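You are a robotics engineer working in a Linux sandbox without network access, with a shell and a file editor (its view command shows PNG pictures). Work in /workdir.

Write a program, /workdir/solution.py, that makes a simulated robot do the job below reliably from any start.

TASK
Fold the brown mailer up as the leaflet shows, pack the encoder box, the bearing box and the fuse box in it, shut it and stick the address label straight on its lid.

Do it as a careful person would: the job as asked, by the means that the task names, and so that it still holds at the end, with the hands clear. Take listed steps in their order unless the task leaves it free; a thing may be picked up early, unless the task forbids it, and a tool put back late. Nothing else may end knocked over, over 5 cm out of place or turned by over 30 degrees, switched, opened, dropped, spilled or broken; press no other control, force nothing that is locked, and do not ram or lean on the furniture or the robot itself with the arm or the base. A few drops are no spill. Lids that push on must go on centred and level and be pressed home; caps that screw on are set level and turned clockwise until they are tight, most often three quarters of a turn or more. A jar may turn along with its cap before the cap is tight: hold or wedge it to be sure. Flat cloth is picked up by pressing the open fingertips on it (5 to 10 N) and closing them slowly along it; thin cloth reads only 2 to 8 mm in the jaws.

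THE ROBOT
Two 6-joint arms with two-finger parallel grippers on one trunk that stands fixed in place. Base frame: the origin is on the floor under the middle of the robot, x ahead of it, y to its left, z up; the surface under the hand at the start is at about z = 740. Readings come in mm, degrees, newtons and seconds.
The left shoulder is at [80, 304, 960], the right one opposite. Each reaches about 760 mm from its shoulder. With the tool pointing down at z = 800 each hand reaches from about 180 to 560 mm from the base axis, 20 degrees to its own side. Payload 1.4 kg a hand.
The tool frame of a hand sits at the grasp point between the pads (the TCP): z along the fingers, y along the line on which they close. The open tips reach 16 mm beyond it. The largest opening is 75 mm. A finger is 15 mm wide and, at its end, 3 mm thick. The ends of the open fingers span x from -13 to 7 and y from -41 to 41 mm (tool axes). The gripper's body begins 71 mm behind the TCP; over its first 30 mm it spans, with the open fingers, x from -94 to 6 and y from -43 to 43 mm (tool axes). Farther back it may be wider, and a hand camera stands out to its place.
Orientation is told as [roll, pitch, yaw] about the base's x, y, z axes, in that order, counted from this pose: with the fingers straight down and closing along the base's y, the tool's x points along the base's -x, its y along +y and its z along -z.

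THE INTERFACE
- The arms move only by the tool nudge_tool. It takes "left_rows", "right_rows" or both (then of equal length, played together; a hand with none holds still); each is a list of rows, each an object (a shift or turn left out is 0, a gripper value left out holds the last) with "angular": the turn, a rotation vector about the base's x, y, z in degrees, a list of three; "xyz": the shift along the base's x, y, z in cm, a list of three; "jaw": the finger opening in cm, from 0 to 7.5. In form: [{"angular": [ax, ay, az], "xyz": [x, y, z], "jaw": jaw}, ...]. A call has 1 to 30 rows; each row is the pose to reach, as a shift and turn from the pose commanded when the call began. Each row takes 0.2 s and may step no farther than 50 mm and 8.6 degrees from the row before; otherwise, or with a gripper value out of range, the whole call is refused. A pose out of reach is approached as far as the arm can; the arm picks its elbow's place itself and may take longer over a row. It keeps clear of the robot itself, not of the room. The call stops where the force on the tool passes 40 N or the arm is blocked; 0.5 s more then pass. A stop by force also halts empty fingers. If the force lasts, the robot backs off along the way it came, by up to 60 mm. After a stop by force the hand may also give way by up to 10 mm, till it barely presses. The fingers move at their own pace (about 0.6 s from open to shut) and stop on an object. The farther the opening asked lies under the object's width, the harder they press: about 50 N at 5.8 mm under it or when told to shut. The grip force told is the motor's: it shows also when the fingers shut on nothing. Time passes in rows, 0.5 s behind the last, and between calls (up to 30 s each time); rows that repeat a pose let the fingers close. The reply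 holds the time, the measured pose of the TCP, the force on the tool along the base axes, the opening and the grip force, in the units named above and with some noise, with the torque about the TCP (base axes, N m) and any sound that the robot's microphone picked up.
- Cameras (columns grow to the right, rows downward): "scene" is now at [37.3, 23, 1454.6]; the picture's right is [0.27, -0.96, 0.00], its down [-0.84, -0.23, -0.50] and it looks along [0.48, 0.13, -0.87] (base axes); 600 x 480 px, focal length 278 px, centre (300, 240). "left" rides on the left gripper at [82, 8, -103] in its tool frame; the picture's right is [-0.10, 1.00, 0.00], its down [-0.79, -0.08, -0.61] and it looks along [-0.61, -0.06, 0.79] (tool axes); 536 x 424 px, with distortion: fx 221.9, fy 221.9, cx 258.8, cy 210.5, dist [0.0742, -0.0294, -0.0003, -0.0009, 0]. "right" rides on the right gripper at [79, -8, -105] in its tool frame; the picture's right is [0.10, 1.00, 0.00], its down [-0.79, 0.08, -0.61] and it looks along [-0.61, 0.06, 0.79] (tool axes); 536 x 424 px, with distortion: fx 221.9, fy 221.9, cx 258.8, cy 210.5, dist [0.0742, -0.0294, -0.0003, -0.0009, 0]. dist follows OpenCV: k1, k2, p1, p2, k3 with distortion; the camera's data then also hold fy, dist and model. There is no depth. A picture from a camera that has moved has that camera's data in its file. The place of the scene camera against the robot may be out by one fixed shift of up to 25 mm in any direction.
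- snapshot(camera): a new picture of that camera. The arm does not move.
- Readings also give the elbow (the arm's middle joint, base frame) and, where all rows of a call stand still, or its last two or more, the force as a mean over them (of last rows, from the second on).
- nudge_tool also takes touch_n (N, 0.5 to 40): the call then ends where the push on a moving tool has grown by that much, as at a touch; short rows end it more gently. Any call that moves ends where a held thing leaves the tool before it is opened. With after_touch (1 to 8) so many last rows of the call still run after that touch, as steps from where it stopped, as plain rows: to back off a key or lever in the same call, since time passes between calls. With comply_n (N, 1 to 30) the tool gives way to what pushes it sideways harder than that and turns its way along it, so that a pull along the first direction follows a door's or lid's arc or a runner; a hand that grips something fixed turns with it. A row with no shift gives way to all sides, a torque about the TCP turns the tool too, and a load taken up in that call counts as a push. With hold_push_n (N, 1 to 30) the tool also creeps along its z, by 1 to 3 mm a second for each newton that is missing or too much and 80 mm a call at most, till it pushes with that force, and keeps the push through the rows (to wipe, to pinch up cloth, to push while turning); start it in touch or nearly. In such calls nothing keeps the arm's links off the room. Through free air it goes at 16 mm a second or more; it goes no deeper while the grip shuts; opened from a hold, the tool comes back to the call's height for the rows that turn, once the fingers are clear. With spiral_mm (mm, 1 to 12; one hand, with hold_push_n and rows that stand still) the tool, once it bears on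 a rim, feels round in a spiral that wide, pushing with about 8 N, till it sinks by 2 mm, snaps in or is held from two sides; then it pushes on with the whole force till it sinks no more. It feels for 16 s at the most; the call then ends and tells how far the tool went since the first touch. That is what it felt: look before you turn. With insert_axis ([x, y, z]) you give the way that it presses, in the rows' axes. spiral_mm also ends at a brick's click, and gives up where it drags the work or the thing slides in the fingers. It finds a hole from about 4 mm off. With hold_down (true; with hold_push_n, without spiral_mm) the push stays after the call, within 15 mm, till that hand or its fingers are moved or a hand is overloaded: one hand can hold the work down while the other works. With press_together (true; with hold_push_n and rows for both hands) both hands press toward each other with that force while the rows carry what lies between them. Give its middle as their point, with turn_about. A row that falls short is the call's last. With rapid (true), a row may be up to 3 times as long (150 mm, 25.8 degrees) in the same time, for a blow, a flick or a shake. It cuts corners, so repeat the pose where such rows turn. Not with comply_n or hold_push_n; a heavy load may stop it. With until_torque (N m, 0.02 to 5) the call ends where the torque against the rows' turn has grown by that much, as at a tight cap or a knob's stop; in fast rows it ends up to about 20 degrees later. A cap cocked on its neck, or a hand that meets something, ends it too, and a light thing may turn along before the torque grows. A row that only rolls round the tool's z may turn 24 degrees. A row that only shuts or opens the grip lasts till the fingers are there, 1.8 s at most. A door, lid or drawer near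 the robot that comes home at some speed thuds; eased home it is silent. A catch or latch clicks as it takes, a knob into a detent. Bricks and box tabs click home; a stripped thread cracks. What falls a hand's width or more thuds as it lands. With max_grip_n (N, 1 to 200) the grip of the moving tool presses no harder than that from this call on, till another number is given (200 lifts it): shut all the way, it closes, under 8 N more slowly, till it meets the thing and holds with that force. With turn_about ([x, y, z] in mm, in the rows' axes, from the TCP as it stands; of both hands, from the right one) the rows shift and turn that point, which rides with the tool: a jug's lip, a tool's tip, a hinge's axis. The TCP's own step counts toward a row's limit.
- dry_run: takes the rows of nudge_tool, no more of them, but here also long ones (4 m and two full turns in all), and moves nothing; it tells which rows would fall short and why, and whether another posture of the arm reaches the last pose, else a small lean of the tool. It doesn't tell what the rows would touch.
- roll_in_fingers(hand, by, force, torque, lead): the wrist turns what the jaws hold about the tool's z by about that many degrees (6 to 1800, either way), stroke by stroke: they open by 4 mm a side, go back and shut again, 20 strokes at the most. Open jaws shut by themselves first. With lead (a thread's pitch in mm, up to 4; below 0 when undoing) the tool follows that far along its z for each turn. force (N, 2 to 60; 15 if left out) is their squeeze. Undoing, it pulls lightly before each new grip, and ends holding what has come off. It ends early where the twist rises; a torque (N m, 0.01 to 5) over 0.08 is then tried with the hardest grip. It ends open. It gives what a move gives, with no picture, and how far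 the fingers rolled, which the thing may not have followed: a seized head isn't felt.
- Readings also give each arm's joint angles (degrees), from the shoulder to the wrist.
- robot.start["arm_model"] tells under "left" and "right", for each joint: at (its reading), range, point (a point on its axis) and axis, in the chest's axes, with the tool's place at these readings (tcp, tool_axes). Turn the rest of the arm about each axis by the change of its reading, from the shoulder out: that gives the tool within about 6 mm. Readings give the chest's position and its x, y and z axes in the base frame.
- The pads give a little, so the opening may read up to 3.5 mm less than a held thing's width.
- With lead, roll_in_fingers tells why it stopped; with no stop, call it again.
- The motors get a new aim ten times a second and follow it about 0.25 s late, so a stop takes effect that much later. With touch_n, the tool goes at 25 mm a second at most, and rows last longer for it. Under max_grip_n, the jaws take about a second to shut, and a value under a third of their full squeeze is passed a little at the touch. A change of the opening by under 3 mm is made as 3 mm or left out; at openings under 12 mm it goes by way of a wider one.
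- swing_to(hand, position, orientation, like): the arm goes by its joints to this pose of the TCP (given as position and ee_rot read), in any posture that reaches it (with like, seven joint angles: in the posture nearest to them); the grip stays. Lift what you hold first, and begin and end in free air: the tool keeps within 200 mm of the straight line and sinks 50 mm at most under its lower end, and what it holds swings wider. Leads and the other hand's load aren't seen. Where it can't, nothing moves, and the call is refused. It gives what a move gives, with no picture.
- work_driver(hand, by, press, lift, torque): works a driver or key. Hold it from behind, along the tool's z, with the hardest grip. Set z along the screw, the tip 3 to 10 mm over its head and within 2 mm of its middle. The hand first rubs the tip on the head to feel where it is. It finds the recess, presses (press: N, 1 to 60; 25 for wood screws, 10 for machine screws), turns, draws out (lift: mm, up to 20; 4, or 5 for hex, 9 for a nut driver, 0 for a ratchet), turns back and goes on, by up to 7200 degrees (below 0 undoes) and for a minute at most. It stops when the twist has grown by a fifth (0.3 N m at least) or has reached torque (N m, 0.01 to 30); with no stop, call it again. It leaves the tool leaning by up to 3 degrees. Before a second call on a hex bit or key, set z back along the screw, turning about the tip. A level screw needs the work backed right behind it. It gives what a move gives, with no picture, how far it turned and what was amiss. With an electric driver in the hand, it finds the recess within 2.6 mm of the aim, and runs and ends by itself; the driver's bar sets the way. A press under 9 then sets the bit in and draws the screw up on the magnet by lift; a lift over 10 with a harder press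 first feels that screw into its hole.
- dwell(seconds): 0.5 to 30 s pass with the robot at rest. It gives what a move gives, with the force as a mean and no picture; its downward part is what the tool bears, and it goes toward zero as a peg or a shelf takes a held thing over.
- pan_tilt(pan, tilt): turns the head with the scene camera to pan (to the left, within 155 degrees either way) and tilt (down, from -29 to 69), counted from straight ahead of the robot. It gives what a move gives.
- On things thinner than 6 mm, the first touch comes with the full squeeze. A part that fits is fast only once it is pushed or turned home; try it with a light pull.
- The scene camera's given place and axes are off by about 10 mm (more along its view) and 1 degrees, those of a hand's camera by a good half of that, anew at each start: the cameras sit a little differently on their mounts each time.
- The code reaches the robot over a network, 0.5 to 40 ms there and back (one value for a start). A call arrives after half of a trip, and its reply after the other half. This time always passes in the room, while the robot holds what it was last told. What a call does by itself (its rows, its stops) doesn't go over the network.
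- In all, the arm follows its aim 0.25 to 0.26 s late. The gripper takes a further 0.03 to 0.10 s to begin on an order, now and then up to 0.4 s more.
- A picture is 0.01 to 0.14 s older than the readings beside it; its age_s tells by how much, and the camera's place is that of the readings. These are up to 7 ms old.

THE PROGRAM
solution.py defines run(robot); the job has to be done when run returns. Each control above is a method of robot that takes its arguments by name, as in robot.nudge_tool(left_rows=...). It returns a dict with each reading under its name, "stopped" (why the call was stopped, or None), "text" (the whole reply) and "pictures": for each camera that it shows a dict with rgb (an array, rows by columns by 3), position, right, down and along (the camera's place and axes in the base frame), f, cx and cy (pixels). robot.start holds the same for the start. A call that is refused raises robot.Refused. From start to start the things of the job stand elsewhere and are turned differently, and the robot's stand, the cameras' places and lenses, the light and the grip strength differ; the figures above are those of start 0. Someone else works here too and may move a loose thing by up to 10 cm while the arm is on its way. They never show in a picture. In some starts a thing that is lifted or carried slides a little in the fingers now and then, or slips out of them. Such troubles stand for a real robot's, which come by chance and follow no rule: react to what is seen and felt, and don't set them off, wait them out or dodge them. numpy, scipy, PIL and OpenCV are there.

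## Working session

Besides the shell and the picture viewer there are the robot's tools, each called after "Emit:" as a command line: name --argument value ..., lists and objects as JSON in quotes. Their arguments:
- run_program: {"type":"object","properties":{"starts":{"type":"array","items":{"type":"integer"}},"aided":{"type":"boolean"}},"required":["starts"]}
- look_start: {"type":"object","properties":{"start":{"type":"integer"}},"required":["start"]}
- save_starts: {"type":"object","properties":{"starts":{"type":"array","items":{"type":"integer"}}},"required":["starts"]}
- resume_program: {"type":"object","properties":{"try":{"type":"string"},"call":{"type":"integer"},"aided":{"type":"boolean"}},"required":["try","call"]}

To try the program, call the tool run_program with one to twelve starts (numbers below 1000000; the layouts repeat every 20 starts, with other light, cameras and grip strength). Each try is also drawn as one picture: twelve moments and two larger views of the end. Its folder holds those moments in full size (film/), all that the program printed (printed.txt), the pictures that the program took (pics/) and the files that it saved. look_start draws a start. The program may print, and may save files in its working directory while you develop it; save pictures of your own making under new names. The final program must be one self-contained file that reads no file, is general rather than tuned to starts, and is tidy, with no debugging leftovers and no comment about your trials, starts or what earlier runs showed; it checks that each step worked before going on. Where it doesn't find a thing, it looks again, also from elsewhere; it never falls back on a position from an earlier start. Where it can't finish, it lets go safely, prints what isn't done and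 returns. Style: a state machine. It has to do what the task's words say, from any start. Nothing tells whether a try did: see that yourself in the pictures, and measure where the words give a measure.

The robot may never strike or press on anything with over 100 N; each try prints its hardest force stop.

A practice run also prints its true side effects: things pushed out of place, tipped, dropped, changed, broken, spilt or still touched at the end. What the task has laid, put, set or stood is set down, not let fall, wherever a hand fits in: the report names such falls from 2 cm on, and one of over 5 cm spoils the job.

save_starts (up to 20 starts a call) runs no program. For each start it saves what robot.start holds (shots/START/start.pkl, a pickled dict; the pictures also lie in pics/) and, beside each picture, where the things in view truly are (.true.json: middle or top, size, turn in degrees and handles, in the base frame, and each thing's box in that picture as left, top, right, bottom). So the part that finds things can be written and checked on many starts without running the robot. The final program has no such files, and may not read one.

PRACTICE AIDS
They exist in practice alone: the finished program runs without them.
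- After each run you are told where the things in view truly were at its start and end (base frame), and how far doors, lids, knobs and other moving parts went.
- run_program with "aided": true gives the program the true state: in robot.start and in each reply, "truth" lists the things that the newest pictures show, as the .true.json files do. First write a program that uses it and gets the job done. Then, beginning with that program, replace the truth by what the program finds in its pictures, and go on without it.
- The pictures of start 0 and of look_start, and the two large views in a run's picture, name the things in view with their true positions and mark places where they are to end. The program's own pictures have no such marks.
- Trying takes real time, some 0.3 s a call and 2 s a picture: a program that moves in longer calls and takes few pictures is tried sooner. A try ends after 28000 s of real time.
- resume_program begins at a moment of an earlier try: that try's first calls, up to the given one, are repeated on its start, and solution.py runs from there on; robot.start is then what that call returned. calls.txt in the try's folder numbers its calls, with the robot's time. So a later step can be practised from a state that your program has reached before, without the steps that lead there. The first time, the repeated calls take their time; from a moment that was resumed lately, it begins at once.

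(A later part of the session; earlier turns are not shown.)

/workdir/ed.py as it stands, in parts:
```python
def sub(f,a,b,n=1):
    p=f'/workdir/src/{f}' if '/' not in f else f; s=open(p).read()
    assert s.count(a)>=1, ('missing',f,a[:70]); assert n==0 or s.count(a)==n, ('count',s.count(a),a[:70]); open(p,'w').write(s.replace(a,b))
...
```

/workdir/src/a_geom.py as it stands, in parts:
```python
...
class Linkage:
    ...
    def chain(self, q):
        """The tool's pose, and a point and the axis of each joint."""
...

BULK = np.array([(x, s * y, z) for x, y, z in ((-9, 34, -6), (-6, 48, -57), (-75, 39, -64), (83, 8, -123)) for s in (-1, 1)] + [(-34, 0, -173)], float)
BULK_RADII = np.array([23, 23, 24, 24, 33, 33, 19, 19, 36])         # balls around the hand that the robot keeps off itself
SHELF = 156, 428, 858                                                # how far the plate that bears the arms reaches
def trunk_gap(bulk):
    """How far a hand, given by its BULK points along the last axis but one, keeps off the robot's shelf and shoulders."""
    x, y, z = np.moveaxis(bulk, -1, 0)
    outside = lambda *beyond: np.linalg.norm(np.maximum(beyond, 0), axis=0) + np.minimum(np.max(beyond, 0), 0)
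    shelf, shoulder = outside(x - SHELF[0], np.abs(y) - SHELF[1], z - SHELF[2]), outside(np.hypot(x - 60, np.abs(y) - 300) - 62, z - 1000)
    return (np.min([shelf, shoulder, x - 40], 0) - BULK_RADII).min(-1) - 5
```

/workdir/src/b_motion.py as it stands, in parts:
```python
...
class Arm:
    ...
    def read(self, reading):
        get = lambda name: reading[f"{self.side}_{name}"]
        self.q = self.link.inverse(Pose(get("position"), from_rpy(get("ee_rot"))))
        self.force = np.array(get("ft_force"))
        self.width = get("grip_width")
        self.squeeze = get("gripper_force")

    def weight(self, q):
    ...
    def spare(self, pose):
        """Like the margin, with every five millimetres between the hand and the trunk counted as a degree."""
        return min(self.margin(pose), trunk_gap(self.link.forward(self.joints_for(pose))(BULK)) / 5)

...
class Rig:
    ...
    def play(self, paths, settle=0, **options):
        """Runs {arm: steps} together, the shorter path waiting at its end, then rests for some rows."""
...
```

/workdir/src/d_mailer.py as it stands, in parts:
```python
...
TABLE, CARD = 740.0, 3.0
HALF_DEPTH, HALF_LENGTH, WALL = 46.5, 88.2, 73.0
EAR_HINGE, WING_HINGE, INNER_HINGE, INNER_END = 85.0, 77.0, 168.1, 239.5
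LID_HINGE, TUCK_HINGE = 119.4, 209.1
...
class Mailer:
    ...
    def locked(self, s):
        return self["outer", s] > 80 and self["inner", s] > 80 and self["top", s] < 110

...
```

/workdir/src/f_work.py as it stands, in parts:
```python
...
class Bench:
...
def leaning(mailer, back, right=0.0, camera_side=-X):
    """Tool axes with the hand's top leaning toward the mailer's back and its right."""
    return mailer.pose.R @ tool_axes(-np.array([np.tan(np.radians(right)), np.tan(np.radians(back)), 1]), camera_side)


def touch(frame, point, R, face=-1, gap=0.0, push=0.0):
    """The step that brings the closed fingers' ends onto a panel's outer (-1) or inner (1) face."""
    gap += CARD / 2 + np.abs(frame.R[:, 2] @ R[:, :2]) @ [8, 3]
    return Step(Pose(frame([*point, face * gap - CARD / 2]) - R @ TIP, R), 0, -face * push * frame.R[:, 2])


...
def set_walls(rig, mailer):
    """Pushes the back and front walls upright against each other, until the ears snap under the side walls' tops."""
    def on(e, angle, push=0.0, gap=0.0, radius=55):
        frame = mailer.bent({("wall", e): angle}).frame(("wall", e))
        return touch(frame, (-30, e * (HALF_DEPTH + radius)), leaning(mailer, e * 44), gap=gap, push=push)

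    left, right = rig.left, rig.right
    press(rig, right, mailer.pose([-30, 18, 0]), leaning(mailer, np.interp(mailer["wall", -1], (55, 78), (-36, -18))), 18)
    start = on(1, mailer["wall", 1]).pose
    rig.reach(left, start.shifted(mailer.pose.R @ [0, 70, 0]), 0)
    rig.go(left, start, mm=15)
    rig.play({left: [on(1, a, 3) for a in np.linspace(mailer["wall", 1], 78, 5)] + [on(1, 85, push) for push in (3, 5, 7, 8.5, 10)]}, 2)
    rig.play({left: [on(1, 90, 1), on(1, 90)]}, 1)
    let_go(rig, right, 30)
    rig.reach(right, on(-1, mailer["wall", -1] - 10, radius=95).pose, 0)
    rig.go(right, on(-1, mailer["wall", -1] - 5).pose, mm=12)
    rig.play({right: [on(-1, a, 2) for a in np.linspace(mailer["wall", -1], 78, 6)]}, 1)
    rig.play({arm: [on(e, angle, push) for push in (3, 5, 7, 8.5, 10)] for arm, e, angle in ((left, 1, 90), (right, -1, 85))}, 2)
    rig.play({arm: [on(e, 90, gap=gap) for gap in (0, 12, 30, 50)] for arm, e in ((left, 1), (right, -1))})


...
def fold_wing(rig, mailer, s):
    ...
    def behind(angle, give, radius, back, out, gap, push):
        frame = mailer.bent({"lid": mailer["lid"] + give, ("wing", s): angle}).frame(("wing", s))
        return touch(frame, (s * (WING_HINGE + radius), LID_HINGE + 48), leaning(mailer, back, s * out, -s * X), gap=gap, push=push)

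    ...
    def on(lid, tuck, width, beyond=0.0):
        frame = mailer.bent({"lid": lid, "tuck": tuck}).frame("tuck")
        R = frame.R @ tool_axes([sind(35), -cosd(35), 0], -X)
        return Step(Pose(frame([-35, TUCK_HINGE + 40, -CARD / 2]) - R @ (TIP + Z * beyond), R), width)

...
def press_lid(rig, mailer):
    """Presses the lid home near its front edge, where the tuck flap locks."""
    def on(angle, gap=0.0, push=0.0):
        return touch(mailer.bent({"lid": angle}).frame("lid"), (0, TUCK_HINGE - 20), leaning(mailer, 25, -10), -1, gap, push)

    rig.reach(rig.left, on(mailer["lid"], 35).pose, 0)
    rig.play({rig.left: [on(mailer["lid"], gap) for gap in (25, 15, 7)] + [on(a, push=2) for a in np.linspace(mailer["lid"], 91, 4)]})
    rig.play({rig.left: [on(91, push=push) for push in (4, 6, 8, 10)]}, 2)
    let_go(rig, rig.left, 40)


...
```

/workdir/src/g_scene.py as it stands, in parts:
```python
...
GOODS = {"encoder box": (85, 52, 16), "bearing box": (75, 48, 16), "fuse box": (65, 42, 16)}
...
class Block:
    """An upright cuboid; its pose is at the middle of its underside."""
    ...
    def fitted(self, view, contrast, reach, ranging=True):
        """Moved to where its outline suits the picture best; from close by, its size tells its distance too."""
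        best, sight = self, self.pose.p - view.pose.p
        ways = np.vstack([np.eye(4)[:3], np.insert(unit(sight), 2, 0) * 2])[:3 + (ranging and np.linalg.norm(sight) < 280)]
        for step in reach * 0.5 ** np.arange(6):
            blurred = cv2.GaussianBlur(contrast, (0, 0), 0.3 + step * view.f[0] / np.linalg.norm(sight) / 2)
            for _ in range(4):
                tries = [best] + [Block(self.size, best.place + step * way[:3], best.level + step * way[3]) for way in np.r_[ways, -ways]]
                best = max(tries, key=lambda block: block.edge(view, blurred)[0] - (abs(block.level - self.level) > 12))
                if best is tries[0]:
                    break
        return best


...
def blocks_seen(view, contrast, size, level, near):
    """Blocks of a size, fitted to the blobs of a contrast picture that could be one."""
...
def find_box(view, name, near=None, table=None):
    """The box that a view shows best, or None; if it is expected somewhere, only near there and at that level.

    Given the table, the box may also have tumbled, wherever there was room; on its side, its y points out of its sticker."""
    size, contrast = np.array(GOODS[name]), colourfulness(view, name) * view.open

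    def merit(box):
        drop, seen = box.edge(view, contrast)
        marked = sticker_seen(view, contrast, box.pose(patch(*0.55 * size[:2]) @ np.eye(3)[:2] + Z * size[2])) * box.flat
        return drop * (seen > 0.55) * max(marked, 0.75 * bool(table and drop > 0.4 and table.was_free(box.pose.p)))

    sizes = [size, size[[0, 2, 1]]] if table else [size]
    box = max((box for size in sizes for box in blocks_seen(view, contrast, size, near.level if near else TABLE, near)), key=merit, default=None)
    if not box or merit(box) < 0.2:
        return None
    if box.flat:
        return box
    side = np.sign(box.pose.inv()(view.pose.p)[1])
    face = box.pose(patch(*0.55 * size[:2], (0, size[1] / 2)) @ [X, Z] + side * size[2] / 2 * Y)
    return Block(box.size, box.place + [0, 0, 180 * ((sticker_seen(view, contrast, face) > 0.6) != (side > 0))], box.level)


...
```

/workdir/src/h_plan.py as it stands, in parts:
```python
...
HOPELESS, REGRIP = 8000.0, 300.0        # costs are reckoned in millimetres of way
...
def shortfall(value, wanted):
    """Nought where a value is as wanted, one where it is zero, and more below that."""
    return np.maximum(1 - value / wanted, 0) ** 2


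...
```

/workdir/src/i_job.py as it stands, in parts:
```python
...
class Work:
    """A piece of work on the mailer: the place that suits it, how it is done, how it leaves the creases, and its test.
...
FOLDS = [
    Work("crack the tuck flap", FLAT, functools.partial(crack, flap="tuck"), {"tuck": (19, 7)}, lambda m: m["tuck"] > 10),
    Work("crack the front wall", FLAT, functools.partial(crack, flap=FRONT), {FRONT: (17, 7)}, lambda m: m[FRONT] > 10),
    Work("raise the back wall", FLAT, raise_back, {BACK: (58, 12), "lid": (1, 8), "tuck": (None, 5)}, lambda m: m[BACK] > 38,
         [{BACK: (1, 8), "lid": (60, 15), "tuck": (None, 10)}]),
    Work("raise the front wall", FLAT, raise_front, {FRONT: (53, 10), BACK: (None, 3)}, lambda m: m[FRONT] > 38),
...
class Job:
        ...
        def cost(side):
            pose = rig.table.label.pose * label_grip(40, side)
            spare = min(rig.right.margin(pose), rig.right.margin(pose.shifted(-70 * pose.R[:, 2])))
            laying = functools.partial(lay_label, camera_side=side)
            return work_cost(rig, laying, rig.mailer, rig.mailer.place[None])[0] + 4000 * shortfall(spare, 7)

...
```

```bash
cd /workdir; grep -n "def leave\|\.leave(\|def take(self, mailer" src/*.py; sed -n '222,275p' src/h_plan.py; sed -n '30,34p;500p;580p' src/i_job.py
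```

```text
src/f_work.py:250:def leave_wall(rig, arm):
src/f_work.py:528:def leave_box(rig, pose, width, room, height):
src/h_plan.py:243:    def take(self, mailer):
src/h_plan.py:246:    def leave(self, mailer):
src/h_plan.py:254:        self.leave(Mailer(places[-1], mailer.angles))
src/h_plan.py:271:    def take(self, mailer):
src/h_plan.py:278:    def leave(self, mailer):
        rig.play({arm: line(arm.goal, track[0].shifted(12 * Z)) + line(track[0].shifted(12 * Z), track[0], mm=6)
                  + [Step(track[0], push=down)] for arm, track in tracks.items()}, 1)
        for first in range(0, len(places) - 1, 5):
            rig.play({arm: self.stroke(arm, track[first:first + 6]) for arm, track in tracks.items()})
        rig.play({arm: [Step(arm.pose, push=down)] * 2 + [Step(arm.pose)] + line(arm.pose, arm.pose.shifted(Z * 60))
                  for arm in tracks})
        return places[-1]


class WallGrip:
    """Slides the mailer by an upright wall."""

    def __init__(self, rig, arm, pose):
        self.rig, self.arm, self.pose, self.entry = rig, arm, pose, pose.shifted(50 * Z)

    def works(self, places):
        pose = self.pose.shifted(Z * (TABLE + CARD))
        good = reach_left(self.arm, [pose.shifted(-10 * Z), self.entry.shifted(Z * (TABLE + CARD))], places) > 5
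        good[good] = least(self.rig.table.clearance, places[good], pose(HAND)) > 15
        return good

    def take(self, mailer):
        take_wall(self.rig, self.arm, mailer.pose * self.pose)

    def leave(self, mailer):
        leave_wall(self.rig, self.arm)

    def slide(self, mailer, places):
        self.take(mailer)
        track = [Mailer(place).pose * self.pose for place in places]
        self.rig.play({self.arm: [Step(b, push=1.2 * onward(a, b) - 2 * Z) for a, b in zip(track, track[1:])]}, 1)
        self.rig.expect(self.arm, 0.3, 14)
        self.leave(Mailer(places[-1], mailer.angles))
        return places[-1]


class FrontPinch(WallGrip):
    """Slides the mailer by its leaning front wall, which stands upright meanwhile."""

    def __init__(self, rig, arm, camera_side):
        self.rig, self.arm, self.camera_side = rig, arm, camera_side
        bench, down = self.bench(Mailer((0, 0, 0))), -Z * (TABLE + CARD)
        self.pose, self.entry = bench.hand(ray(90) * 33, 0).shifted(down), bench.hand(ray(50) * 38, 10).shifted(down + 60 * Z)

    def bench(self, mailer):
        bench = Bench(self.rig, mailer, (-30, -HALF_DEPTH), -Y, self.camera_side * X)
        bench.arm = self.arm
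        return bench

    def take(self, mailer):
        bench, angle = self.bench(mailer), mailer[FRONT]
        at = lambda angle, lean, width: bench.step(ray(angle) * 38, lean, jaw=width)
        bench.enter(at(angle, 10, 60), drop=60, jaw=60)
        bench.play([at(*row) for row in blend([(angle, 10, 60), (80, 10, 8), (80, 10, 0)], 4)], 2)
        Work(f"turn the {name} ears in", home, functools.partial(prepare_side, s=s), {**ears(53, 14), ("inner", s): (14, 6), **walls},
             lambda m: min(m["ear", s, -1], m["ear", s, 1]) >= EAR_TURNED and m["inner", s] >= CRACKED),
        Work(f"roll the {name} side in", home, functools.partial(roll_side, s=s), {**chain((88, 3), (86, 2), (94, 2)), **ears(88, 1), **walls},
             lambda m: m.locked(s),
             [{**chain((48, 14), (top, 16), (inner, 16)), **ears(58, 8), **walls} for top, inner in ((85, 25), (45, 50), (10, 20))])]
        cost[2:] += (40 + 300 * (shortfall(room, 20) + shortfall(off_card, 20) + crowding(grip)) + HOPELESS * (spare(grip) < 4))[2:]
        left = [work.name for work in FOLDS[self.fold_number:]] + [f"pack the {name}" for name in GOODS if name not in self.packed]
```

```bash
cd /workdir; cat > /tmp/p.py <<'EOF'
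from ed import *
sub('src/b_motion.py', '        self.squeeze = get("gripper_force")\n', '')
sub('src/d_mailer.py', "EAR_HINGE, WING_HINGE, INNER_HINGE, INNER_END = 85.0, 77.0, 168.1, 239.5", "EAR_HINGE, WING_HINGE, INNER_HINGE = 85.0, 77.0, 168.1")
sub('src/a_geom.py', "BULK = np.array([(x, s * y, z) for x, y, z in ((-9, 34, -6), (-6, 48, -57), (-75, 39, -64), (83, 8, -123)) for s in (-1, 1)] + [(-34, 0, -173)], float)",
 "BULK = np.array([(x, s * y, z) for x, y, z in ((-9, 34, -6), (-6, 48, -57), (-75, 39, -64), (83, 8, -123)) for s in (-1, 1)]\n                + [(-34, 0, -173)], float)")
sub('src/a_geom.py', "    shelf, shoulder = outside(x - SHELF[0], np.abs(y) - SHELF[1], z - SHELF[2]), outside(np.hypot(x - 60, np.abs(y) - 300) - 62, z - 1000)",
 "    shelf = outside(x - SHELF[0], np.abs(y) - SHELF[1], z - SHELF[2])\n    shoulder = outside(np.hypot(x - 60, np.abs(y) - 300) - 62, z - 1000)")
sub('src/f_work.py', "    rig.play({left: [on(1, a, 3) for a in np.linspace(mailer[\"wall\", 1], 78, 5)] + [on(1, 85, push) for push in (3, 5, 7, 8.5, 10)]}, 2)",
 "    rig.play({left: [on(1, a, 3) for a in np.linspace(mailer[\"wall\", 1], 78, 5)]\n              + [on(1, 85, push) for push in (3, 5, 7, 8.5, 10)]}, 2)")
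sub('src/f_work.py', "        return touch(frame, (s * (WING_HINGE + radius), LID_HINGE + 48), leaning(mailer, back, s * out, -s * X), gap=gap, push=push)",
 "        axes = leaning(mailer, back, s * out, -s * X)\n        return touch(frame, (s * (WING_HINGE + radius), LID_HINGE + 48), axes, gap=gap, push=push)")
sub('src/f_work.py', "    rig.play({rig.left: [on(mailer[\"lid\"], gap) for gap in (25, 15, 7)] + [on(a, push=2) for a in np.linspace(mailer[\"lid\"], 91, 4)]})",
 "    rig.play({rig.left: [on(mailer[\"lid\"], gap) for gap in (25, 15, 7)]\n              + [on(a, push=2) for a in np.linspace(mailer[\"lid\"], 91, 4)]})")
sub('src/g_scene.py', "                tries = [best] + [Block(self.size, best.place + step * way[:3], best.level + step * way[3]) for way in np.r_[ways, -ways]]",
 "                tries = [best] + [Block(self.size, best.place + step * way[:3], best.level + step * way[3])\n                                  for way in np.r_[ways, -ways]]")
sub('src/g_scene.py', "    box = max((box for size in sizes for box in blocks_seen(view, contrast, size, near.level if near else TABLE, near)), key=merit, default=None)",
 "    level = near.level if near else TABLE\n    box = max((box for size in sizes for box in blocks_seen(view, contrast, size, level, near)), key=merit, default=None)")
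sub('src/i_job.py', "        Work(f\"turn the {name} ears in\", home, functools.partial(prepare_side, s=s), {**ears(53, 14), (\"inner\", s): (14, 6), **walls},",
 "        Work(f\"turn the {name} ears in\", home, functools.partial(prepare_side, s=s),\n             {**ears(53, 14), (\"inner\", s): (14, 6), **walls},")
sub('src/i_job.py', "        Work(f\"roll the {name} side in\", home, functools.partial(roll_side, s=s), {**chain((88, 3), (86, 2), (94, 2)), **ears(88, 1), **walls},\n             lambda m: m.locked(s),",
 "        Work(f\"roll the {name} side in\", home, functools.partial(roll_side, s=s),\n             {**chain((88, 3), (86, 2), (94, 2)), **ears(88, 1), **walls}, lambda m: m.locked(s),")
sub('src/i_job.py', "             [{**chain((48, 14), (top, 16), (inner, 16)), **ears(58, 8), **walls} for top, inner in ((85, 25), (45, 50), (10, 20))])]",
 "             [{**chain((48, 14), (top, 16), (inner, 16)), **ears(58, 8), **walls}\n              for top, inner in ((85, 25), (45, 50), (10, 20))])]")
sub('src/i_job.py', "        cost[2:] += (40 + 300 * (shortfall(room, 20) + shortfall(off_card, 20) + crowding(grip)) + HOPELESS * (spare(grip) < 4))[2:]",
 "        cramped = shortfall(room, 20) + shortfall(off_card, 20) + crowding(grip)\n        cost[2:] += (40 + 300 * cramped + HOPELESS * (spare(grip) < 4))[2:]")
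sub('src/i_job.py', "        left = [work.name for work in FOLDS[self.fold_number:]] + [f\"pack the {name}\" for name in GOODS if name not in self.packed]",
 "        left = [work.name for work in FOLDS[self.fold_number:]]\n        left += [f\"pack the {name}\" for name in GOODS if name not in self.packed]")
EOF
PYTHONPATH=. python3 /tmp/p.py; grep -n "squeeze\|INNER_END" src/*.py; sed -n '108,132p' src/g_scene.py; ./final.sh; python3 /tmp/unused.py; python3 -c "import solution"
```

```text
    return [Block(size, guess, level).fitted(view, contrast, 4 + size[2] / 8) for guess in guesses]


def find_box(view, name, near=None, table=None):
    """The box that a view shows best, or None; if it is expected somewhere, only near there and at that level.

    Given the table, the box may also have tumbled, wherever there was room; on its side, its y points out of its sticker."""
    size, contrast = np.array(GOODS[name]), colourfulness(view, name) * view.open

    def merit(box):
        drop, seen = box.edge(view, contrast)
        marked = sticker_seen(view, contrast, box.pose(patch(*0.55 * size[:2]) @ np.eye(3)[:2] + Z * size[2])) * box.flat
        return drop * (seen > 0.55) * max(marked, 0.75 * bool(table and drop > 0.4 and table.was_free(box.pose.p)))

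    sizes = [size, size[[0, 2, 1]]] if table else [size]
    level = near.level if near else TABLE
    box = max((box for size in sizes for box in blocks_seen(view, contrast, size, level, near)), key=merit, default=None)
    if not box or merit(box) < 0.2:
        return None
    if box.flat:
        return box
    side = np.sign(box.pose.inv()(view.pose.p)[1])
    face = box.pose(patch(*0.55 * size[:2], (0, size[1] / 2)) @ [X, Z] + side * size[2] / 2 * Y)
    return Block(box.size, box.place + [0, 0, 180 * ((sticker_seen(view, contrast, face) > 0.6) != (side > 0))], box.level)

arg reach settle 1919
arg play settle 1923
arg leave mailer 2096
```

```bash
cd /workdir; cp -r src old/src_171; cp solution.py old/final_171.py
```

```text
(no output)
```

Emit:
run_program --starts '[100,101,103,104,105,106,107,109]' --aided false

```text
start 100: the program ran to its end; ended at 1299 s after 776 calls; force stops 0; side effects: none; picture: runs/171_start100/film.png
truly, at the start (base frame, mm): brown mailer middle [333.0, 198.0, 741.0], turned -127.0 degrees; encoder box middle [566.0, 359.0, 748.0], turned -72.0 degrees; brown mailer inside top [337.0, 195.0, 743.0], turned -127.0 degrees; bearing box middle [263.0, 408.0, 748.0], turned 150.0 degrees; fuse box middle [409.0, 492.0, 748.0], turned -36.0 degrees; address label middle [480.0, -233.0, 815.0], turned -52.0 degrees; brown mailer right inner wall middle [211.0, 35.0, 741.0], turned to -0.0 degrees (shut 90.0, open 0.0); brown mailer right wall top middle [234.0, 66.0, 741.0], turned to -0.0 degrees (shut 90.0, open 0.0); brown mailer right back ear middle [335.0, 65.0, 741.0], turned to 0.0 degrees (shut 90.0, open 0.0); brown mailer right outer wall middle [258.0, 98.0, 741.0], turned to -0.0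 degrees (shut 90.0, open 0.0); brown mailer right lid wing middle [402.0, 17.0, 741.0], turned to 0.0 degrees (shut 90.0, open 0.0); brown mailer left front ear middle [332.0, 331.0, 741.0], turned to -0.0 degrees (shut 90.0, open 0.0); brown mailer right front ear middle [205.0, 162.0, 741.0], turned to -0.0 degrees (shut 90.0, open 0.0); brown mailer left wall top middle [432.0, 330.0, 741.0], turned to -0.0 degrees (shut 90.0, open 0.0); brown mailer left inner wall middle [456.0, 361.0, 741.0], turned to -0.0 degrees (shut 90.0, open 0.0); brown mailer back wall middle [400.0, 148.0, 741.0], turned to -0.0 degrees (shut 90.0, open 0.0)
truly, at the end (base frame, mm): address label middle [402.0, 26.0, 814.0], turned -39.0 degrees
truly, parts that move: brown mailer right inner wall turns from 90 (shut) to 0 (open) degrees: -0 at the start, -0 to 94.9 on the way, 89.1 at the end; brown mailer right wall top turns from 90 (shut) to 0 (open) degrees: -0 at the start, -0.2 to 131.4 on the way, 90.3 at the end; brown mailer right back ear turns from 90 (shut) to 0 (open) degrees: 0 at the start, -0.1 to 112.4 on the way, 89.4 at the end; brown mailer right outer wall turns from 90 (shut) to 0 (open) degrees: -0 at the start, -0.2 to 105.4 on the way, 89.6 at the end; brown mailer right lid wing turns from 90 (shut) to 0 (open) degrees: 0 at the start, 0 to 172 on the way, 93.3 at the end; brown mailer left front ear turns from 90 (shut) to 0 (open) degrees: -0 at the start, -0 to 111.8 on the way, 89.4 at the end; brown mailer right front ear turns from 90 (shut) to 0 (open) degrees: -0 at the start, -0 to 111.7 on the way, 89.4 at the end; brown mailer left wall top turns from 90 (shut) to 0 (open) degrees: -0 at the start, -0.4 to 127.5 on the way, 89.2 at the end
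The mailer is folded, packed, shut and labelled.

start 101: the program ran to its end; ended at 1424 s after 850 calls; force stops 0; side effects: none; picture: runs/171_start101/film.png
truly, at the start (base frame, mm): brown mailer middle [427.0, -65.0, 741.0], turned 126.0 degrees; encoder box middle [253.0, 381.0, 748.0], turned 120.0 degrees; brown mailer inside top [423.0, -68.0, 743.0], turned 126.0 degrees; bearing box middle [396.0, 306.0, 748.0], turned 122.0 degrees; fuse box middle [193.0, 179.0, 748.0], turned 61.0 degrees; address label middle [409.0, -426.0, 815.0], turned -85.0 degrees; brown mailer right inner wall middle [307.0, 100.0, 741.0], turned to -0.0 degrees (shut 90.0, open 0.0); brown mailer right wall top middle [330.0, 68.0, 741.0], turned to -0.0 degrees (shut 90.0, open 0.0); brown mailer right front ear middle [431.0, 68.0, 741.0], turned to -0.0 degrees (shut 90.0, open 0.0); brown mailer right outer wall middle [353.0, 36.0, 741.0], turned to -0.0 degrees (shut 90.0, open 0.0); brown mailer right lid wing middle [234.0, -77.0, 741.0], turned to 0.0 degrees (shut 90.0, open 0.0); brown mailer lid middle [293.0, -162.0, 741.0], turned to -0.0 degrees (shut 90.0, open 0.0); brown mailer right back ear middle [299.0, -28.0, 741.0], turned to 0.0 degrees (shut 90.0, open 0.0); brown mailer tuck flap middle [230.0, -207.0, 741.0], turned to -0.0 degrees (shut 90.0, open 0.0); brown mailer back wall middle [359.0, -114.0, 741.0], turned to -0.0 degrees (shut 90.0, open 0.0); brown mailer left lid wing middle [355.0, -245.0, 741.0], turned to 0.0 degrees (shut 90.0, open 0.0)
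truly, at the end (base frame, mm): address label middle [412.0, 36.0, 814.0], turned -40.0 degrees; label feeder middle [457.0, -422.0, 777.0], turned -85.0 degrees; mobile phone middle [620.0, -520.0, 744.0], turned 7.0 degrees
truly, parts that move: brown mailer right inner wall turns from 90 (shut) to 0 (open) degrees: -0 at the start, -0 to 95.6 on the way, 88.5 at the end; brown mailer right wall top turns from 90 (shut) to 0 (open) degrees: -0 at the start, -0.4 to 127.6 on the way, 91 at the end; brown mailer right front ear turns from 90 (shut) to 0 (open) degrees: -0 at the start, -0 to 110.4 on the way, 89.4 at the end; brown mailer right outer wall turns from 90 (shut) to 0 (open) degrees: -0 at the start, -0.1 to 104.4 on the way, 89.6 at the end; brown mailer right lid wing turns from 90 (shut) to 0 (open) degrees: 0 at the start, 0 to 172 on the way, 89.2 at the end; brown mailer lid turns from 90 (shut) to 0 (open) degrees: -0 at the start, -101.6 to 91.5 on the way, 91.5 at the end; brown mailer right back ear turns from 90 (shut) to 0 (open) degrees: 0 at the start, -0.1 to 111.7 on the way, 89.4 at the end; brown mailer tuck flap turns from 90 (shut) to 0 (open) degrees: -0 at the start, -0 to 126.3 on the way, 88.2 at the end
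clear: the left hand is held up 40 mm from where it should be
clear: the left hand is held up 39 mm from where it should be
fold: failed to set the walls upright
The mailer is folded, packed, shut and labelled.

start 103: the program ran to its end; ended at 1294 s after 771 calls; force stops 0; side effects: none; picture: runs/171_start103/film.png
truly, at the start (base frame, mm): brown mailer middle [342.0, -99.0, 741.0], turned -97.0 degrees; encoder box middle [274.0, 132.0, 748.0], turned -60.0 degrees; brown mailer inside top [346.0, -99.0, 743.0], turned -97.0 degrees; bearing box middle [374.0, 250.0, 748.0], turned -123.0 degrees; fuse box middle [269.0, 295.0, 748.0], turned -156.0 degrees; address label middle [376.0, -446.0, 815.0], turned -115.0 degrees; brown mailer right outer wall middle [327.0, -223.0, 741.0], turned to -0.0 degrees (shut 90.0, open 0.0); brown mailer right back ear middle [410.0, -213.0, 741.0], turned to 0.0 degrees (shut 90.0, open 0.0); brown mailer right wall top middle [322.0, -262.0, 741.0], turned to -0.0 degrees (shut 90.0, open 0.0); brown mailer right front ear middle [249.0, -193.0, 741.0], turned to -0.0 degrees (shut 90.0, open 0.0); brown mailer back wall middle [425.0, -109.0, 741.0], turned to -0.0 degrees (shut 90.0, open 0.0); brown mailer right inner wall middle [318.0, -301.0, 741.0], turned to -0.0 degrees (shut 90.0, open 0.0); brown mailer front wall middle [260.0, -88.0, 741.0], turned to -0.0 degrees (shut 90.0, open 0.0); brown mailer right lid wing middle [491.0, -221.0, 741.0], turned to 0.0 degrees (shut 90.0, open 0.0); brown mailer left inner wall middle [367.0, 104.0, 741.0], turned to -0.0 degrees (shut 90.0, open 0.0); brown mailer left wall top middle [362.0, 65.0, 741.0], turned to -0.0 degrees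 (shut 90.0, open 0.0)
truly, at the end (base frame, mm): address label middle [345.0, 17.0, 814.0], turned -46.0 degrees; label feeder middle [419.0, -467.0, 777.0], turned -115.0 degrees; brown mailer left wall top middle [273.0, 97.0, 815.0], turned to 89.2 degrees (shut 90.0, open 0.0)
truly, parts that move: brown mailer right outer wall turns from 90 (shut) to 0 (open) degrees: -0 at the start, -0.2 to 105.7 on the way, 89.6 at the end; brown mailer right back ear turns from 90 (shut) to 0 (open) degrees: 0 at the start, 0 to 113.9 on the way, 89.4 at the end; brown mailer right wall top turns from 90 (shut) to 0 (open) degrees: -0 at the start, -1.3 to 123.9 on the way, 89.7 at the end; brown mailer right front ear turns from 90 (shut) to 0 (open) degrees: -0 at the start, -0 to 112.3 on the way, 89.4 at the end; brown mailer back wall turns from 90 (shut) to 0 (open) degrees: -0 at the start, -0 to 129.1 on the way, 91 at the end; brown mailer right inner wall turns from 90 (shut) to 0 (open) degrees: -0 at the start, -0 to 102.3 on the way, 89.7 at the end; brown mailer front wall turns from 90 (shut) to 0 (open) degrees: -0 at the start, -0 to 108.7 on the way, 89.3 at the end; brown mailer right lid wing turns from 90 (shut) to 0 (open) degrees: 0 at the start, 0 to 172 on the way, 92.2 at the end
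fold: failed to turn the right ears in
The mailer is folded, packed, shut and labelled.

start 104: the program ran to its end; ended at 1402 s after 854 calls; force stops 0; side effects: none; picture: runs/171_start104/film.png
truly, at the start (base frame, mm): brown mailer middle [381.0, 39.0, 741.0], turned -94.0 degrees; encoder box middle [578.0, 373.0, 748.0], turned 28.0 degrees; brown mailer inside top [385.0, 39.0, 743.0], turned -94.0 degrees; bearing box middle [576.0, 457.0, 748.0], turned 180.0 degrees; fuse box middle [517.0, 258.0, 748.0], turned -120.0 degrees; address label middle [377.0, -287.0, 815.0], turned -67.0 degrees; brown mailer left inner wall middle [394.0, 242.0, 741.0], turned to -0.0 degrees (shut 90.0, open 0.0); brown mailer left wall top middle [391.0, 203.0, 741.0], turned to -0.0 degrees (shut 90.0, open 0.0); brown mailer left outer wall middle [389.0, 164.0, 741.0], turned to -0.0 degrees (shut 90.0, open 0.0); label feeder middle [420.0, -268.0, 777.0], turned -67.0 degrees; brown mailer left front ear middle [306.0, 149.0, 741.0], turned to -0.0 degrees (shut 90.0, open 0.0); brown mailer left back ear middle [469.0, 139.0, 741.0], turned to 0.0 degrees (shut 90.0, open 0.0); brown mailer right inner wall middle [368.0, -165.0, 741.0], turned to -0.0 degrees (shut 90.0, open 0.0); brown mailer left lid wing middle [550.0, 132.0, 741.0], turned to 0.0 degrees (shut 90.0, open 0.0); brown mailer front wall middle [298.0, 44.0, 741.0], turned to -0.0 degrees (shut 90.0, open 0.0); brown mailer back wall middle [464.0, 34.0, 741.0], turned to -0.0 degrees (shut 90.0, open 0.0)
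truly, at the end (base frame, mm): brown mailer inside top [418.0, 54.0, 743.0], turned -32.0 degrees; address label middle [428.0, 37.0, 814.0], turned -31.0 degrees; label feeder middle [420.0, -268.0, 777.0], turned -67.0 degrees
truly, parts that move: brown mailer left inner wall turns from 90 (shut) to 0 (open) degrees: -0 at the start, -0.1 to 96.4 on the way, 89.8 at the end; brown mailer left wall top turns from 90 (shut) to 0 (open) degrees: -0 at the start, -0.7 to 128.6 on the way, 89.6 at the end; brown mailer left outer wall turns from 90 (shut) to 0 (open) degrees: -0 at the start, -0.1 to 105.3 on the way, 89.6 at the end; brown mailer left front ear turns from 90 (shut) to 0 (open) degrees: -0 at the start, -0 to 111.3 on the way, 89.4 at the end; brown mailer left back ear turns from 90 (shut) to 0 (open) degrees: 0 at the start, -0.1 to 112.8 on the way, 89.4 at the end; brown mailer right inner wall turns from 90 (shut) to 0 (open) degrees: -0 at the start, -0.1 to 108.1 on the way, 91.4 at the end; brown mailer left lid wing turns from 90 (shut) to 0 (open) degrees: 0 at the start, 0 to 172 on the way, 93.8 at the end; brown mailer front wall turns from 90 (shut) to 0 (open) degrees: -0 at the start, -0 to 108.6 on the way, 89.3 at the end
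pack: the bearing box cannot be taken
pack: the bearing box cannot be taken
pack: the bearing box cannot be taken
pack: the bearing box cannot be taken
The mailer is folded, packed, shut and labelled.

start 105: the program ran to its end; ended at 1317 s after 781 calls; force stops 0; side effects: none; picture: runs/171_start105/film.png
truly, at the start (base frame, mm): brown mailer middle [372.0, -97.0, 741.0], turned -54.0 degrees; encoder box middle [285.0, 295.0, 748.0], turned -30.0 degrees; brown mailer inside top [375.0, -94.0, 743.0], turned -54.0 degrees; bearing box middle [401.0, 200.0, 748.0], turned -115.0 degrees; fuse box middle [505.0, 299.0, 748.0], turned 177.0 degrees; address label middle [378.0, -456.0, 815.0], turned -86.0 degrees; brown mailer front wall middle [305.0, -145.0, 741.0], turned to -0.0 degrees (shut 90.0, open 0.0); brown mailer left lid wing middle [444.0, 82.0, 741.0], turned to 0.0 degrees (shut 90.0, open 0.0); brown mailer left back ear middle [377.0, 36.0, 741.0], turned to 0.0 degrees (shut 90.0, open 0.0); brown mailer left front ear middle [245.0, -58.0, 741.0], turned to -0.0 degrees (shut 90.0, open 0.0); brown mailer right front ear middle [367.0, -230.0, 741.0], turned to -0.0 degrees (shut 90.0, open 0.0); brown mailer left inner wall middle [254.0, 69.0, 741.0], turned to -0.0 degrees (shut 90.0, open 0.0); brown mailer left wall top middle [276.0, 37.0, 741.0], turned to -0.0 degrees (shut 90.0, open 0.0); brown mailer left outer wall middle [299.0, 5.0, 741.0], turned to -0.0 degrees (shut 90.0, open 0.0); brown mailer right outer wall middle [445.0, -198.0, 741.0], turned to -0.0 degrees (shut 90.0, open 0.0); brown mailer back wall middle [440.0, -48.0, 741.0], turned to -0.0 degrees (shut 90.0, open 0.0)
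truly, at the end (base frame, mm): address label middle [403.0, 28.0, 814.0], turned -41.0 degrees; label feeder middle [425.0, -453.0, 777.0], turned -86.0 degrees
truly, parts that move: brown mailer front wall turns from 90 (shut) to 0 (open) degrees: -0 at the start, -0 to 111 on the way, 89.3 at the end; brown mailer left lid wing turns from 90 (shut) to 0 (open) degrees: 0 at the start, 0 to 172 on the way, 92 at the end; brown mailer left back ear turns from 90 (shut) to 0 (open) degrees: 0 at the start, 0 to 112.9 on the way, 89.4 at the end; brown mailer left front ear turns from 90 (shut) to 0 (open) degrees: -0 at the start, -0 to 111.8 on the way, 89.4 at the end; brown mailer right front ear turns from 90 (shut) to 0 (open) degrees: -0 at the start, -0 to 112.5 on the way, 89.4 at the end; brown mailer left inner wall turns from 90 (shut) to 0 (open) degrees: -0 at the start, -0 to 98.8 on the way, 88.6 at the end; brown mailer left wall top turns from 90 (shut) to 0 (open) degrees: -0 at the start, -0.1 to 129.3 on the way, 90.9 at the end; brown mailer left outer wall turns from 90 (shut) to 0 (open) degrees: -0 at the start, -0.1 to 105.4 on the way, 89.6 at the end
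pack: the left hand holds 0 mm instead of 46 to 55
The mailer is folded, packed, shut and labelled.

start 106: the program ran to its end; ended at 1383 s after 822 calls; force stops 1, the hardest at 40 N; side effects: none; picture: runs/171_start106/film.png
truly, at the start (base frame, mm): brown mailer middle [438.0, -82.0, 741.0], turned 167.0 degrees; encoder box middle [616.0, 113.0, 748.0], turned -177.0 degrees; brown mailer inside top [437.0, -86.0, 743.0], turned 167.0 degrees; bearing box middle [374.0, 143.0, 748.0], turned -168.0 degrees; fuse box middle [271.0, 299.0, 748.0], turned 92.0 degrees; address label middle [411.0, -498.0, 815.0], turned -108.0 degrees; brown mailer right back ear middle [317.0, -138.0, 741.0], turned to 0.0 degrees (shut 90.0, open 0.0); brown mailer right front ear middle [354.0, 21.0, 741.0], turned to -0.0 degrees (shut 90.0, open 0.0); brown mailer right lid wing middle [301.0, -218.0, 741.0], turned to 0.0 degrees (shut 90.0, open 0.0); brown mailer right inner wall middle [240.0, -36.0, 741.0], turned to -0.0 degrees (shut 90.0, open 0.0); brown mailer right wall top middle [278.0, -45.0, 741.0], turned to -0.0 degrees (shut 90.0, open 0.0); brown mailer right outer wall middle [316.0, -54.0, 741.0], turned to -0.0 degrees (shut 90.0, open 0.0); brown mailer back wall middle [419.0, -163.0, 741.0], turned to -0.0 degrees (shut 90.0, open 0.0); brown mailer lid middle [401.0, -243.0, 741.0], turned to -0.0 degrees (shut 90.0, open 0.0); brown mailer tuck flap middle [384.0, -318.0, 741.0], turned to -0.0 degrees (shut 90.0, open 0.0); brown mailer front wall middle [457.0, -2.0, 741.0], turned to -0.0 degrees (shut 90.0, open 0.0)
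truly, at the end (base frame, mm): address label middle [387.0, 23.0, 814.0], turned -52.0 degrees; label feeder middle [456.0, -512.0, 777.0], turned -108.0 degrees; brown mailer left wall top middle [325.0, 107.0, 815.0], turned to 90.0 degrees (shut 90.0, open 0.0); brown mailer left outer wall middle [323.0, 110.0, 778.0], turned to 89.6 degrees (shut 90.0, open 0.0)
truly, parts that move: brown mailer right back ear turns from 90 (shut) to 0 (open) degrees: 0 at the start, 0 to 112.4 on the way, 89.4 at the end; brown mailer right front ear turns from 90 (shut) to 0 (open) degrees: -0 at the start, -0.1 to 110.9 on the way, 89.4 at the end; brown mailer right lid wing turns from 90 (shut) to 0 (open) degrees: 0 at the start, -0.1 to 172 on the way, 92.2 at the end; brown mailer right inner wall turns from 90 (shut) to 0 (open) degrees: -0 at the start, -0.1 to 109.6 on the way, 89.4 at the end; brown mailer right wall top turns from 90 (shut) to 0 (open) degrees: -0 at the start, -0.1 to 122.2 on the way, 90 at the end; brown mailer right outer wall turns from 90 (shut) to 0 (open) degrees: -0 at the start, -0.1 to 104 on the way, 89.6 at the end; brown mailer back wall turns from 90 (shut) to 0 (open) degrees: -0 at the start, -0 to 126.8 on the way, 91 at the end; brown mailer lid turns from 90 (shut) to 0 (open) degrees: -0 at the start, -99.9 to 91.5 on the way, 91.3 at the end
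centre: a move was cut short (stopped in row 3 (right hand): the force on the tool passed its limit at 40 N (the readings are from after the stop); the commanded pose is now the measured one)
fold: failed to set the walls upright
The mailer is folded, packed, shut and labelled.

start 107: the program ran to its end; ended at 1321 s after 807 calls; force stops 0; side effects: none; picture: runs/171_start107/film.png
truly, at the start (base frame, mm): brown mailer middle [384.0, -92.0, 741.0], turned -105.0 degrees; encoder box middle [537.0, 432.0, 748.0], turned 60.0 degrees; brown mailer inside top [388.0, -93.0, 743.0], turned -105.0 degrees; bearing box middle [373.0, 190.0, 748.0], turned -135.0 degrees; fuse box middle [573.0, 194.0, 748.0], turned -161.0 degrees; address label middle [585.0, -320.0, 815.0], turned -125.0 degrees; brown mailer right front ear middle [278.0, -173.0, 741.0], turned to -0.0 degrees (shut 90.0, open 0.0); brown mailer front wall middle [304.0, -71.0, 741.0], turned to -0.0 degrees (shut 90.0, open 0.0); brown mailer right outer wall middle [352.0, -213.0, 741.0], turned to -0.0 degrees (shut 90.0, open 0.0); brown mailer right wall top middle [341.0, -252.0, 741.0], turned to -0.0 degrees (shut 90.0, open 0.0); brown mailer right back ear middle [435.0, -215.0, 741.0], turned to 0.0 degrees (shut 90.0, open 0.0); brown mailer back wall middle [464.0, -114.0, 741.0], turned to -0.0 degrees (shut 90.0, open 0.0); brown mailer right inner wall middle [331.0, -289.0, 741.0], turned to -0.0 degrees (shut 90.0, open 0.0); brown mailer left front ear middle [333.0, 30.0, 741.0], turned to -0.0 degrees (shut 90.0, open 0.0); brown mailer left outer wall middle [416.0, 28.0, 741.0], turned to -0.0 degrees (shut 90.0, open 0.0); brown mailer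 left back ear middle [490.0, -12.0, 741.0], turned to 0.0 degrees (shut 90.0, open 0.0)
truly, at the end (base frame, mm): address label middle [401.0, 33.0, 814.0], turned -41.0 degrees; label feeder middle [624.0, -346.0, 777.0], turned -125.0 degrees; brown mailer left wall top middle [323.0, 103.0, 815.0], turned to 89.2 degrees (shut 90.0, open 0.0)
truly, parts that move: brown mailer right front ear turns from 90 (shut) to 0 (open) degrees: -0 at the start, -0 to 114.5 on the way, 89.4 at the end; brown mailer front wall turns from 90 (shut) to 0 (open) degrees: -0 at the start, -0 to 109.8 on the way, 89.3 at the end; brown mailer right outer wall turns from 90 (shut) to 0 (open) degrees: -0 at the start, -0.1 to 104 on the way, 89.6 at the end; brown mailer right wall top turns from 90 (shut) to 0 (open) degrees: -0 at the start, -0.5 to 125.8 on the way, 89.8 at the end; brown mailer right back ear turns from 90 (shut) to 0 (open) degrees: 0 at the start, 0 to 112.1 on the way, 89.4 at the end; brown mailer back wall turns from 90 (shut) to 0 (open) degrees: -0 at the start, -0 to 127.6 on the way, 91 at the end; brown mailer right inner wall turns from 90 (shut) to 0 (open) degrees: -0 at the start, -0 to 94.8 on the way, 89.7 at the end; brown mailer left front ear turns from 90 (shut) to 0 (open) degrees: -0 at the start, -0 to 112.7 on the way, 89.4 at the end
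fold: failed to turn the left ears in
pack: the left hand holds 0 mm instead of 42 to 51
The mailer is folded, packed, shut and labelled.

start 109: the program ran to its end; ended at 1384 s after 808 calls; force stops 0; side effects: none; picture: runs/171_start109/film.png
truly, at the start (base frame, mm): brown mailer middle [297.0, 105.0, 741.0], turned -91.0 degrees; encoder box middle [259.0, 439.0, 748.0], turned -134.0 degrees; brown mailer inside top [301.0, 105.0, 743.0], turned -91.0 degrees; bearing box middle [445.0, 417.0, 748.0], turned 8.0 degrees; fuse box middle [493.0, 330.0, 748.0], turned 146.0 degrees; address label middle [352.0, -217.0, 815.0], turned -124.0 degrees; brown mailer left inner wall middle [301.0, 309.0, 741.0], turned to -0.0 degrees (shut 90.0, open 0.0); brown mailer left wall top middle [300.0, 270.0, 741.0], turned to -0.0 degrees (shut 90.0, open 0.0); brown mailer left outer wall middle [299.0, 230.0, 741.0], turned to -0.0 degrees (shut 90.0, open 0.0); brown mailer left front ear middle [218.0, 212.0, 741.0], turned to -0.0 degrees (shut 90.0, open 0.0); brown mailer right outer wall middle [294.0, -20.0, 741.0], turned to -0.0 degrees (shut 90.0, open 0.0); brown mailer right front ear middle [213.0, 2.0, 741.0], turned to -0.0 degrees (shut 90.0, open 0.0); brown mailer front wall middle [214.0, 107.0, 741.0], turned to -0.0 degrees (shut 90.0, open 0.0); brown mailer right wall top middle [293.0, -60.0, 741.0], turned to -0.0 degrees (shut 90.0, open 0.0); brown mailer left back ear middle [380.0, 209.0, 741.0], turned to 0.0 degrees (shut 90.0, open 0.0); brown mailer right back ear middle [376.0, -2.0, 741.0], turned to 0.0 degrees (shut 90.0, open 0.0)
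truly, at the end (base frame, mm): address label middle [363.0, 29.0, 814.0], turned -49.0 degrees; label feeder middle [391.0, -244.0, 777.0], turned -124.0 degrees; mobile phone middle [620.0, -470.0, 744.0], turned 7.0 degrees; brown mailer left wall top middle [296.0, 111.0, 815.0], turned to 88.3 degrees (shut 90.0, open 0.0); brown mailer left outer wall middle [294.0, 113.0, 778.0], turned to 89.6 degrees (shut 90.0, open 0.0); power bank middle [630.0, 370.0, 748.0], turned -10.0 degrees
truly, parts that move: brown mailer left inner wall turns from 90 (shut) to 0 (open) degrees: -0 at the start, -0 to 109.2 on the way, 91.1 at the end; brown mailer left wall top turns from 90 (shut) to 0 (open) degrees: -0 at the start, -0.1 to 129.6 on the way, 88.3 at the end; brown mailer left outer wall turns from 90 (shut) to 0 (open) degrees: -0 at the start, -0.1 to 105.9 on the way, 89.6 at the end; brown mailer left front ear turns from 90 (shut) to 0 (open) degrees: -0 at the start, -0 to 112.4 on the way, 89.4 at the end; brown mailer right outer wall turns from 90 (shut) to 0 (open) degrees: -0 at the start, -0.1 to 105.3 on the way, 89.6 at the end; brown mailer right front ear turns from 90 (shut) to 0 (open) degrees: -0 at the start, -0 to 110.9 on the way, 89.4 at the end; brown mailer front wall turns from 90 (shut) to 0 (open) degrees: -0 at the start, -0 to 109.9 on the way, 89.3 at the end; brown mailer right wall top turns from 90 (shut) to 0 (open) degrees: -0 at the start, -0.1 to 129.1 on the way, 89.4 at the end
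The mailer is folded, packed, shut and labelled.
```

```bash
cd /workdir; ls runs/171_start100 runs/171_start100/film; ls runs/171_start100/pics | wc -l; cat vt.py; python3 -c "
from PIL import Image
print(Image.open('runs/171_start100/film.png').size)"
```

```text
runs/171_start100:
calls.txt
film
film.png
pics
printed.txt
solution.py

runs/171_start100/film:
00_0s.png
01_85s.png
02_305s.png
03_432s.png
04_634s.png
05_816s.png
06_942s.png
07_1013s.png
08_1117s.png
09_1171s.png
10_1222s.png
11_1299s.png
346
from solution import *
import json,time,sys
def lv(f):
    f=f.replace('.png','').replace('.json',''); d=json.load(open(f+'.json')); d['rgb']=cv2.imread(f+'.png')[...,::-1].copy(); return View(d)
def last(k=-1): return sorted(glob.glob('/workdir/runs/*'))[k]
def sheet(ims,cols,out='v/a.png',scale=1):
    h=max(i.shape[0] for i in ims); w=max(i.shape[1] for i in ims)
    ims=[np.pad(i,((0,h-i.shape[0]),(0,w-i.shape[1]),(0,0))) for i in ims]
    while len(ims)%cols: ims.append(ims[0]*0)
    S=np.vstack([np.hstack(ims[i:i+cols]) for i in range(0,len(ims),cols)])
    cv2.imwrite(out,cv2.resize(S,None,fx=scale,fy=scale,interpolation=cv2.INTER_AREA if scale<1 else cv2.INTER_CUBIC)[...,::-1])
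def gam(i,g=.7): return (255*(i/255.)**g).astype('u1')
def pic(f,crop=(130,90,470,360)):
    im=gam(cv2.imread(f)[...,::-1])
    if 'scene' in f: im=cv2.resize(im[crop[1]:crop[3],crop[0]:crop[2]],(536,424),interpolation=cv2.INTER_CUBIC)
    else: im=im[::-1,::-1]
    im=np.ascontiguousarray(im); cv2.putText(im,os.path.basename(f)[:-4],(4,416),0,.55,(255,255,0),2); return im
if __name__=='__main__':
    # vt.py run from to [cols] [scale]
    a=sys.argv; d=last() if a[1]=='.' else glob.glob(f'/workdir/runs/{a[1]}*')[0]
    fs=[f for f in sorted(glob.glob(d+'/pics/*.png'),key=lambda f:int(os.path.basename(f).split('_')[0])) if int(a[2])<=int(os.path.basename(f).split('_')[0])<=int(a[3])]
    print(len(fs)); sheet([pic(f) for f in fs],int(a[4]) if len(a)>4 else 3,scale=float(a[5]) if len(a)>5 else .8)
def tru(s):
    o={}
    for c in('left','right','scene'):
        d=json.load(open(f'/workdir/shots/{s}/pics/000_{c}.true.json')); o.update({t['name']:t for t in d['things']})
    return o
def picmap(d):
    """call number -> picture file, by the order of the snapshots"""
    fs=sorted(glob.glob(d+'/pics/*.png'),key=lambda f:(int(os.path.basename(f).split('_')[0]),f))
    calls=[ln.split() for ln in open(d+'/calls.txt')]; sn=[int(c[0]) for c in calls if c[3]=='snapshot']
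    return dict(zip(sn[::-1],fs[::-1]))
def rd(r): return glob.glob(f'/workdir/runs/{r.split("_")[0]}_start{r.split("_")[1]}')[0]
def job_at(d,c):
    fs=[(int(os.path.basename(f).split('_')[1]),f) for f in glob.glob(d+'/ck_*.pkl')]; return undump(max(x for x in fs if x[0]<=c)[1])
def hand_view(d,c,job):
    f=picmap(d)[c]; v=lv(f); side='left' if 'left' in f else 'right'; arm=job.rig.arms[side]; v.balance(arm.white)
    arm.q=arm.link.inverse(v.pose*arm.mount.inv()); arm.command=arm.link.forward(arm.q); v.pose=arm.camera(arm.joints,arm.errors); return v,arm
(1280, 1000)
```

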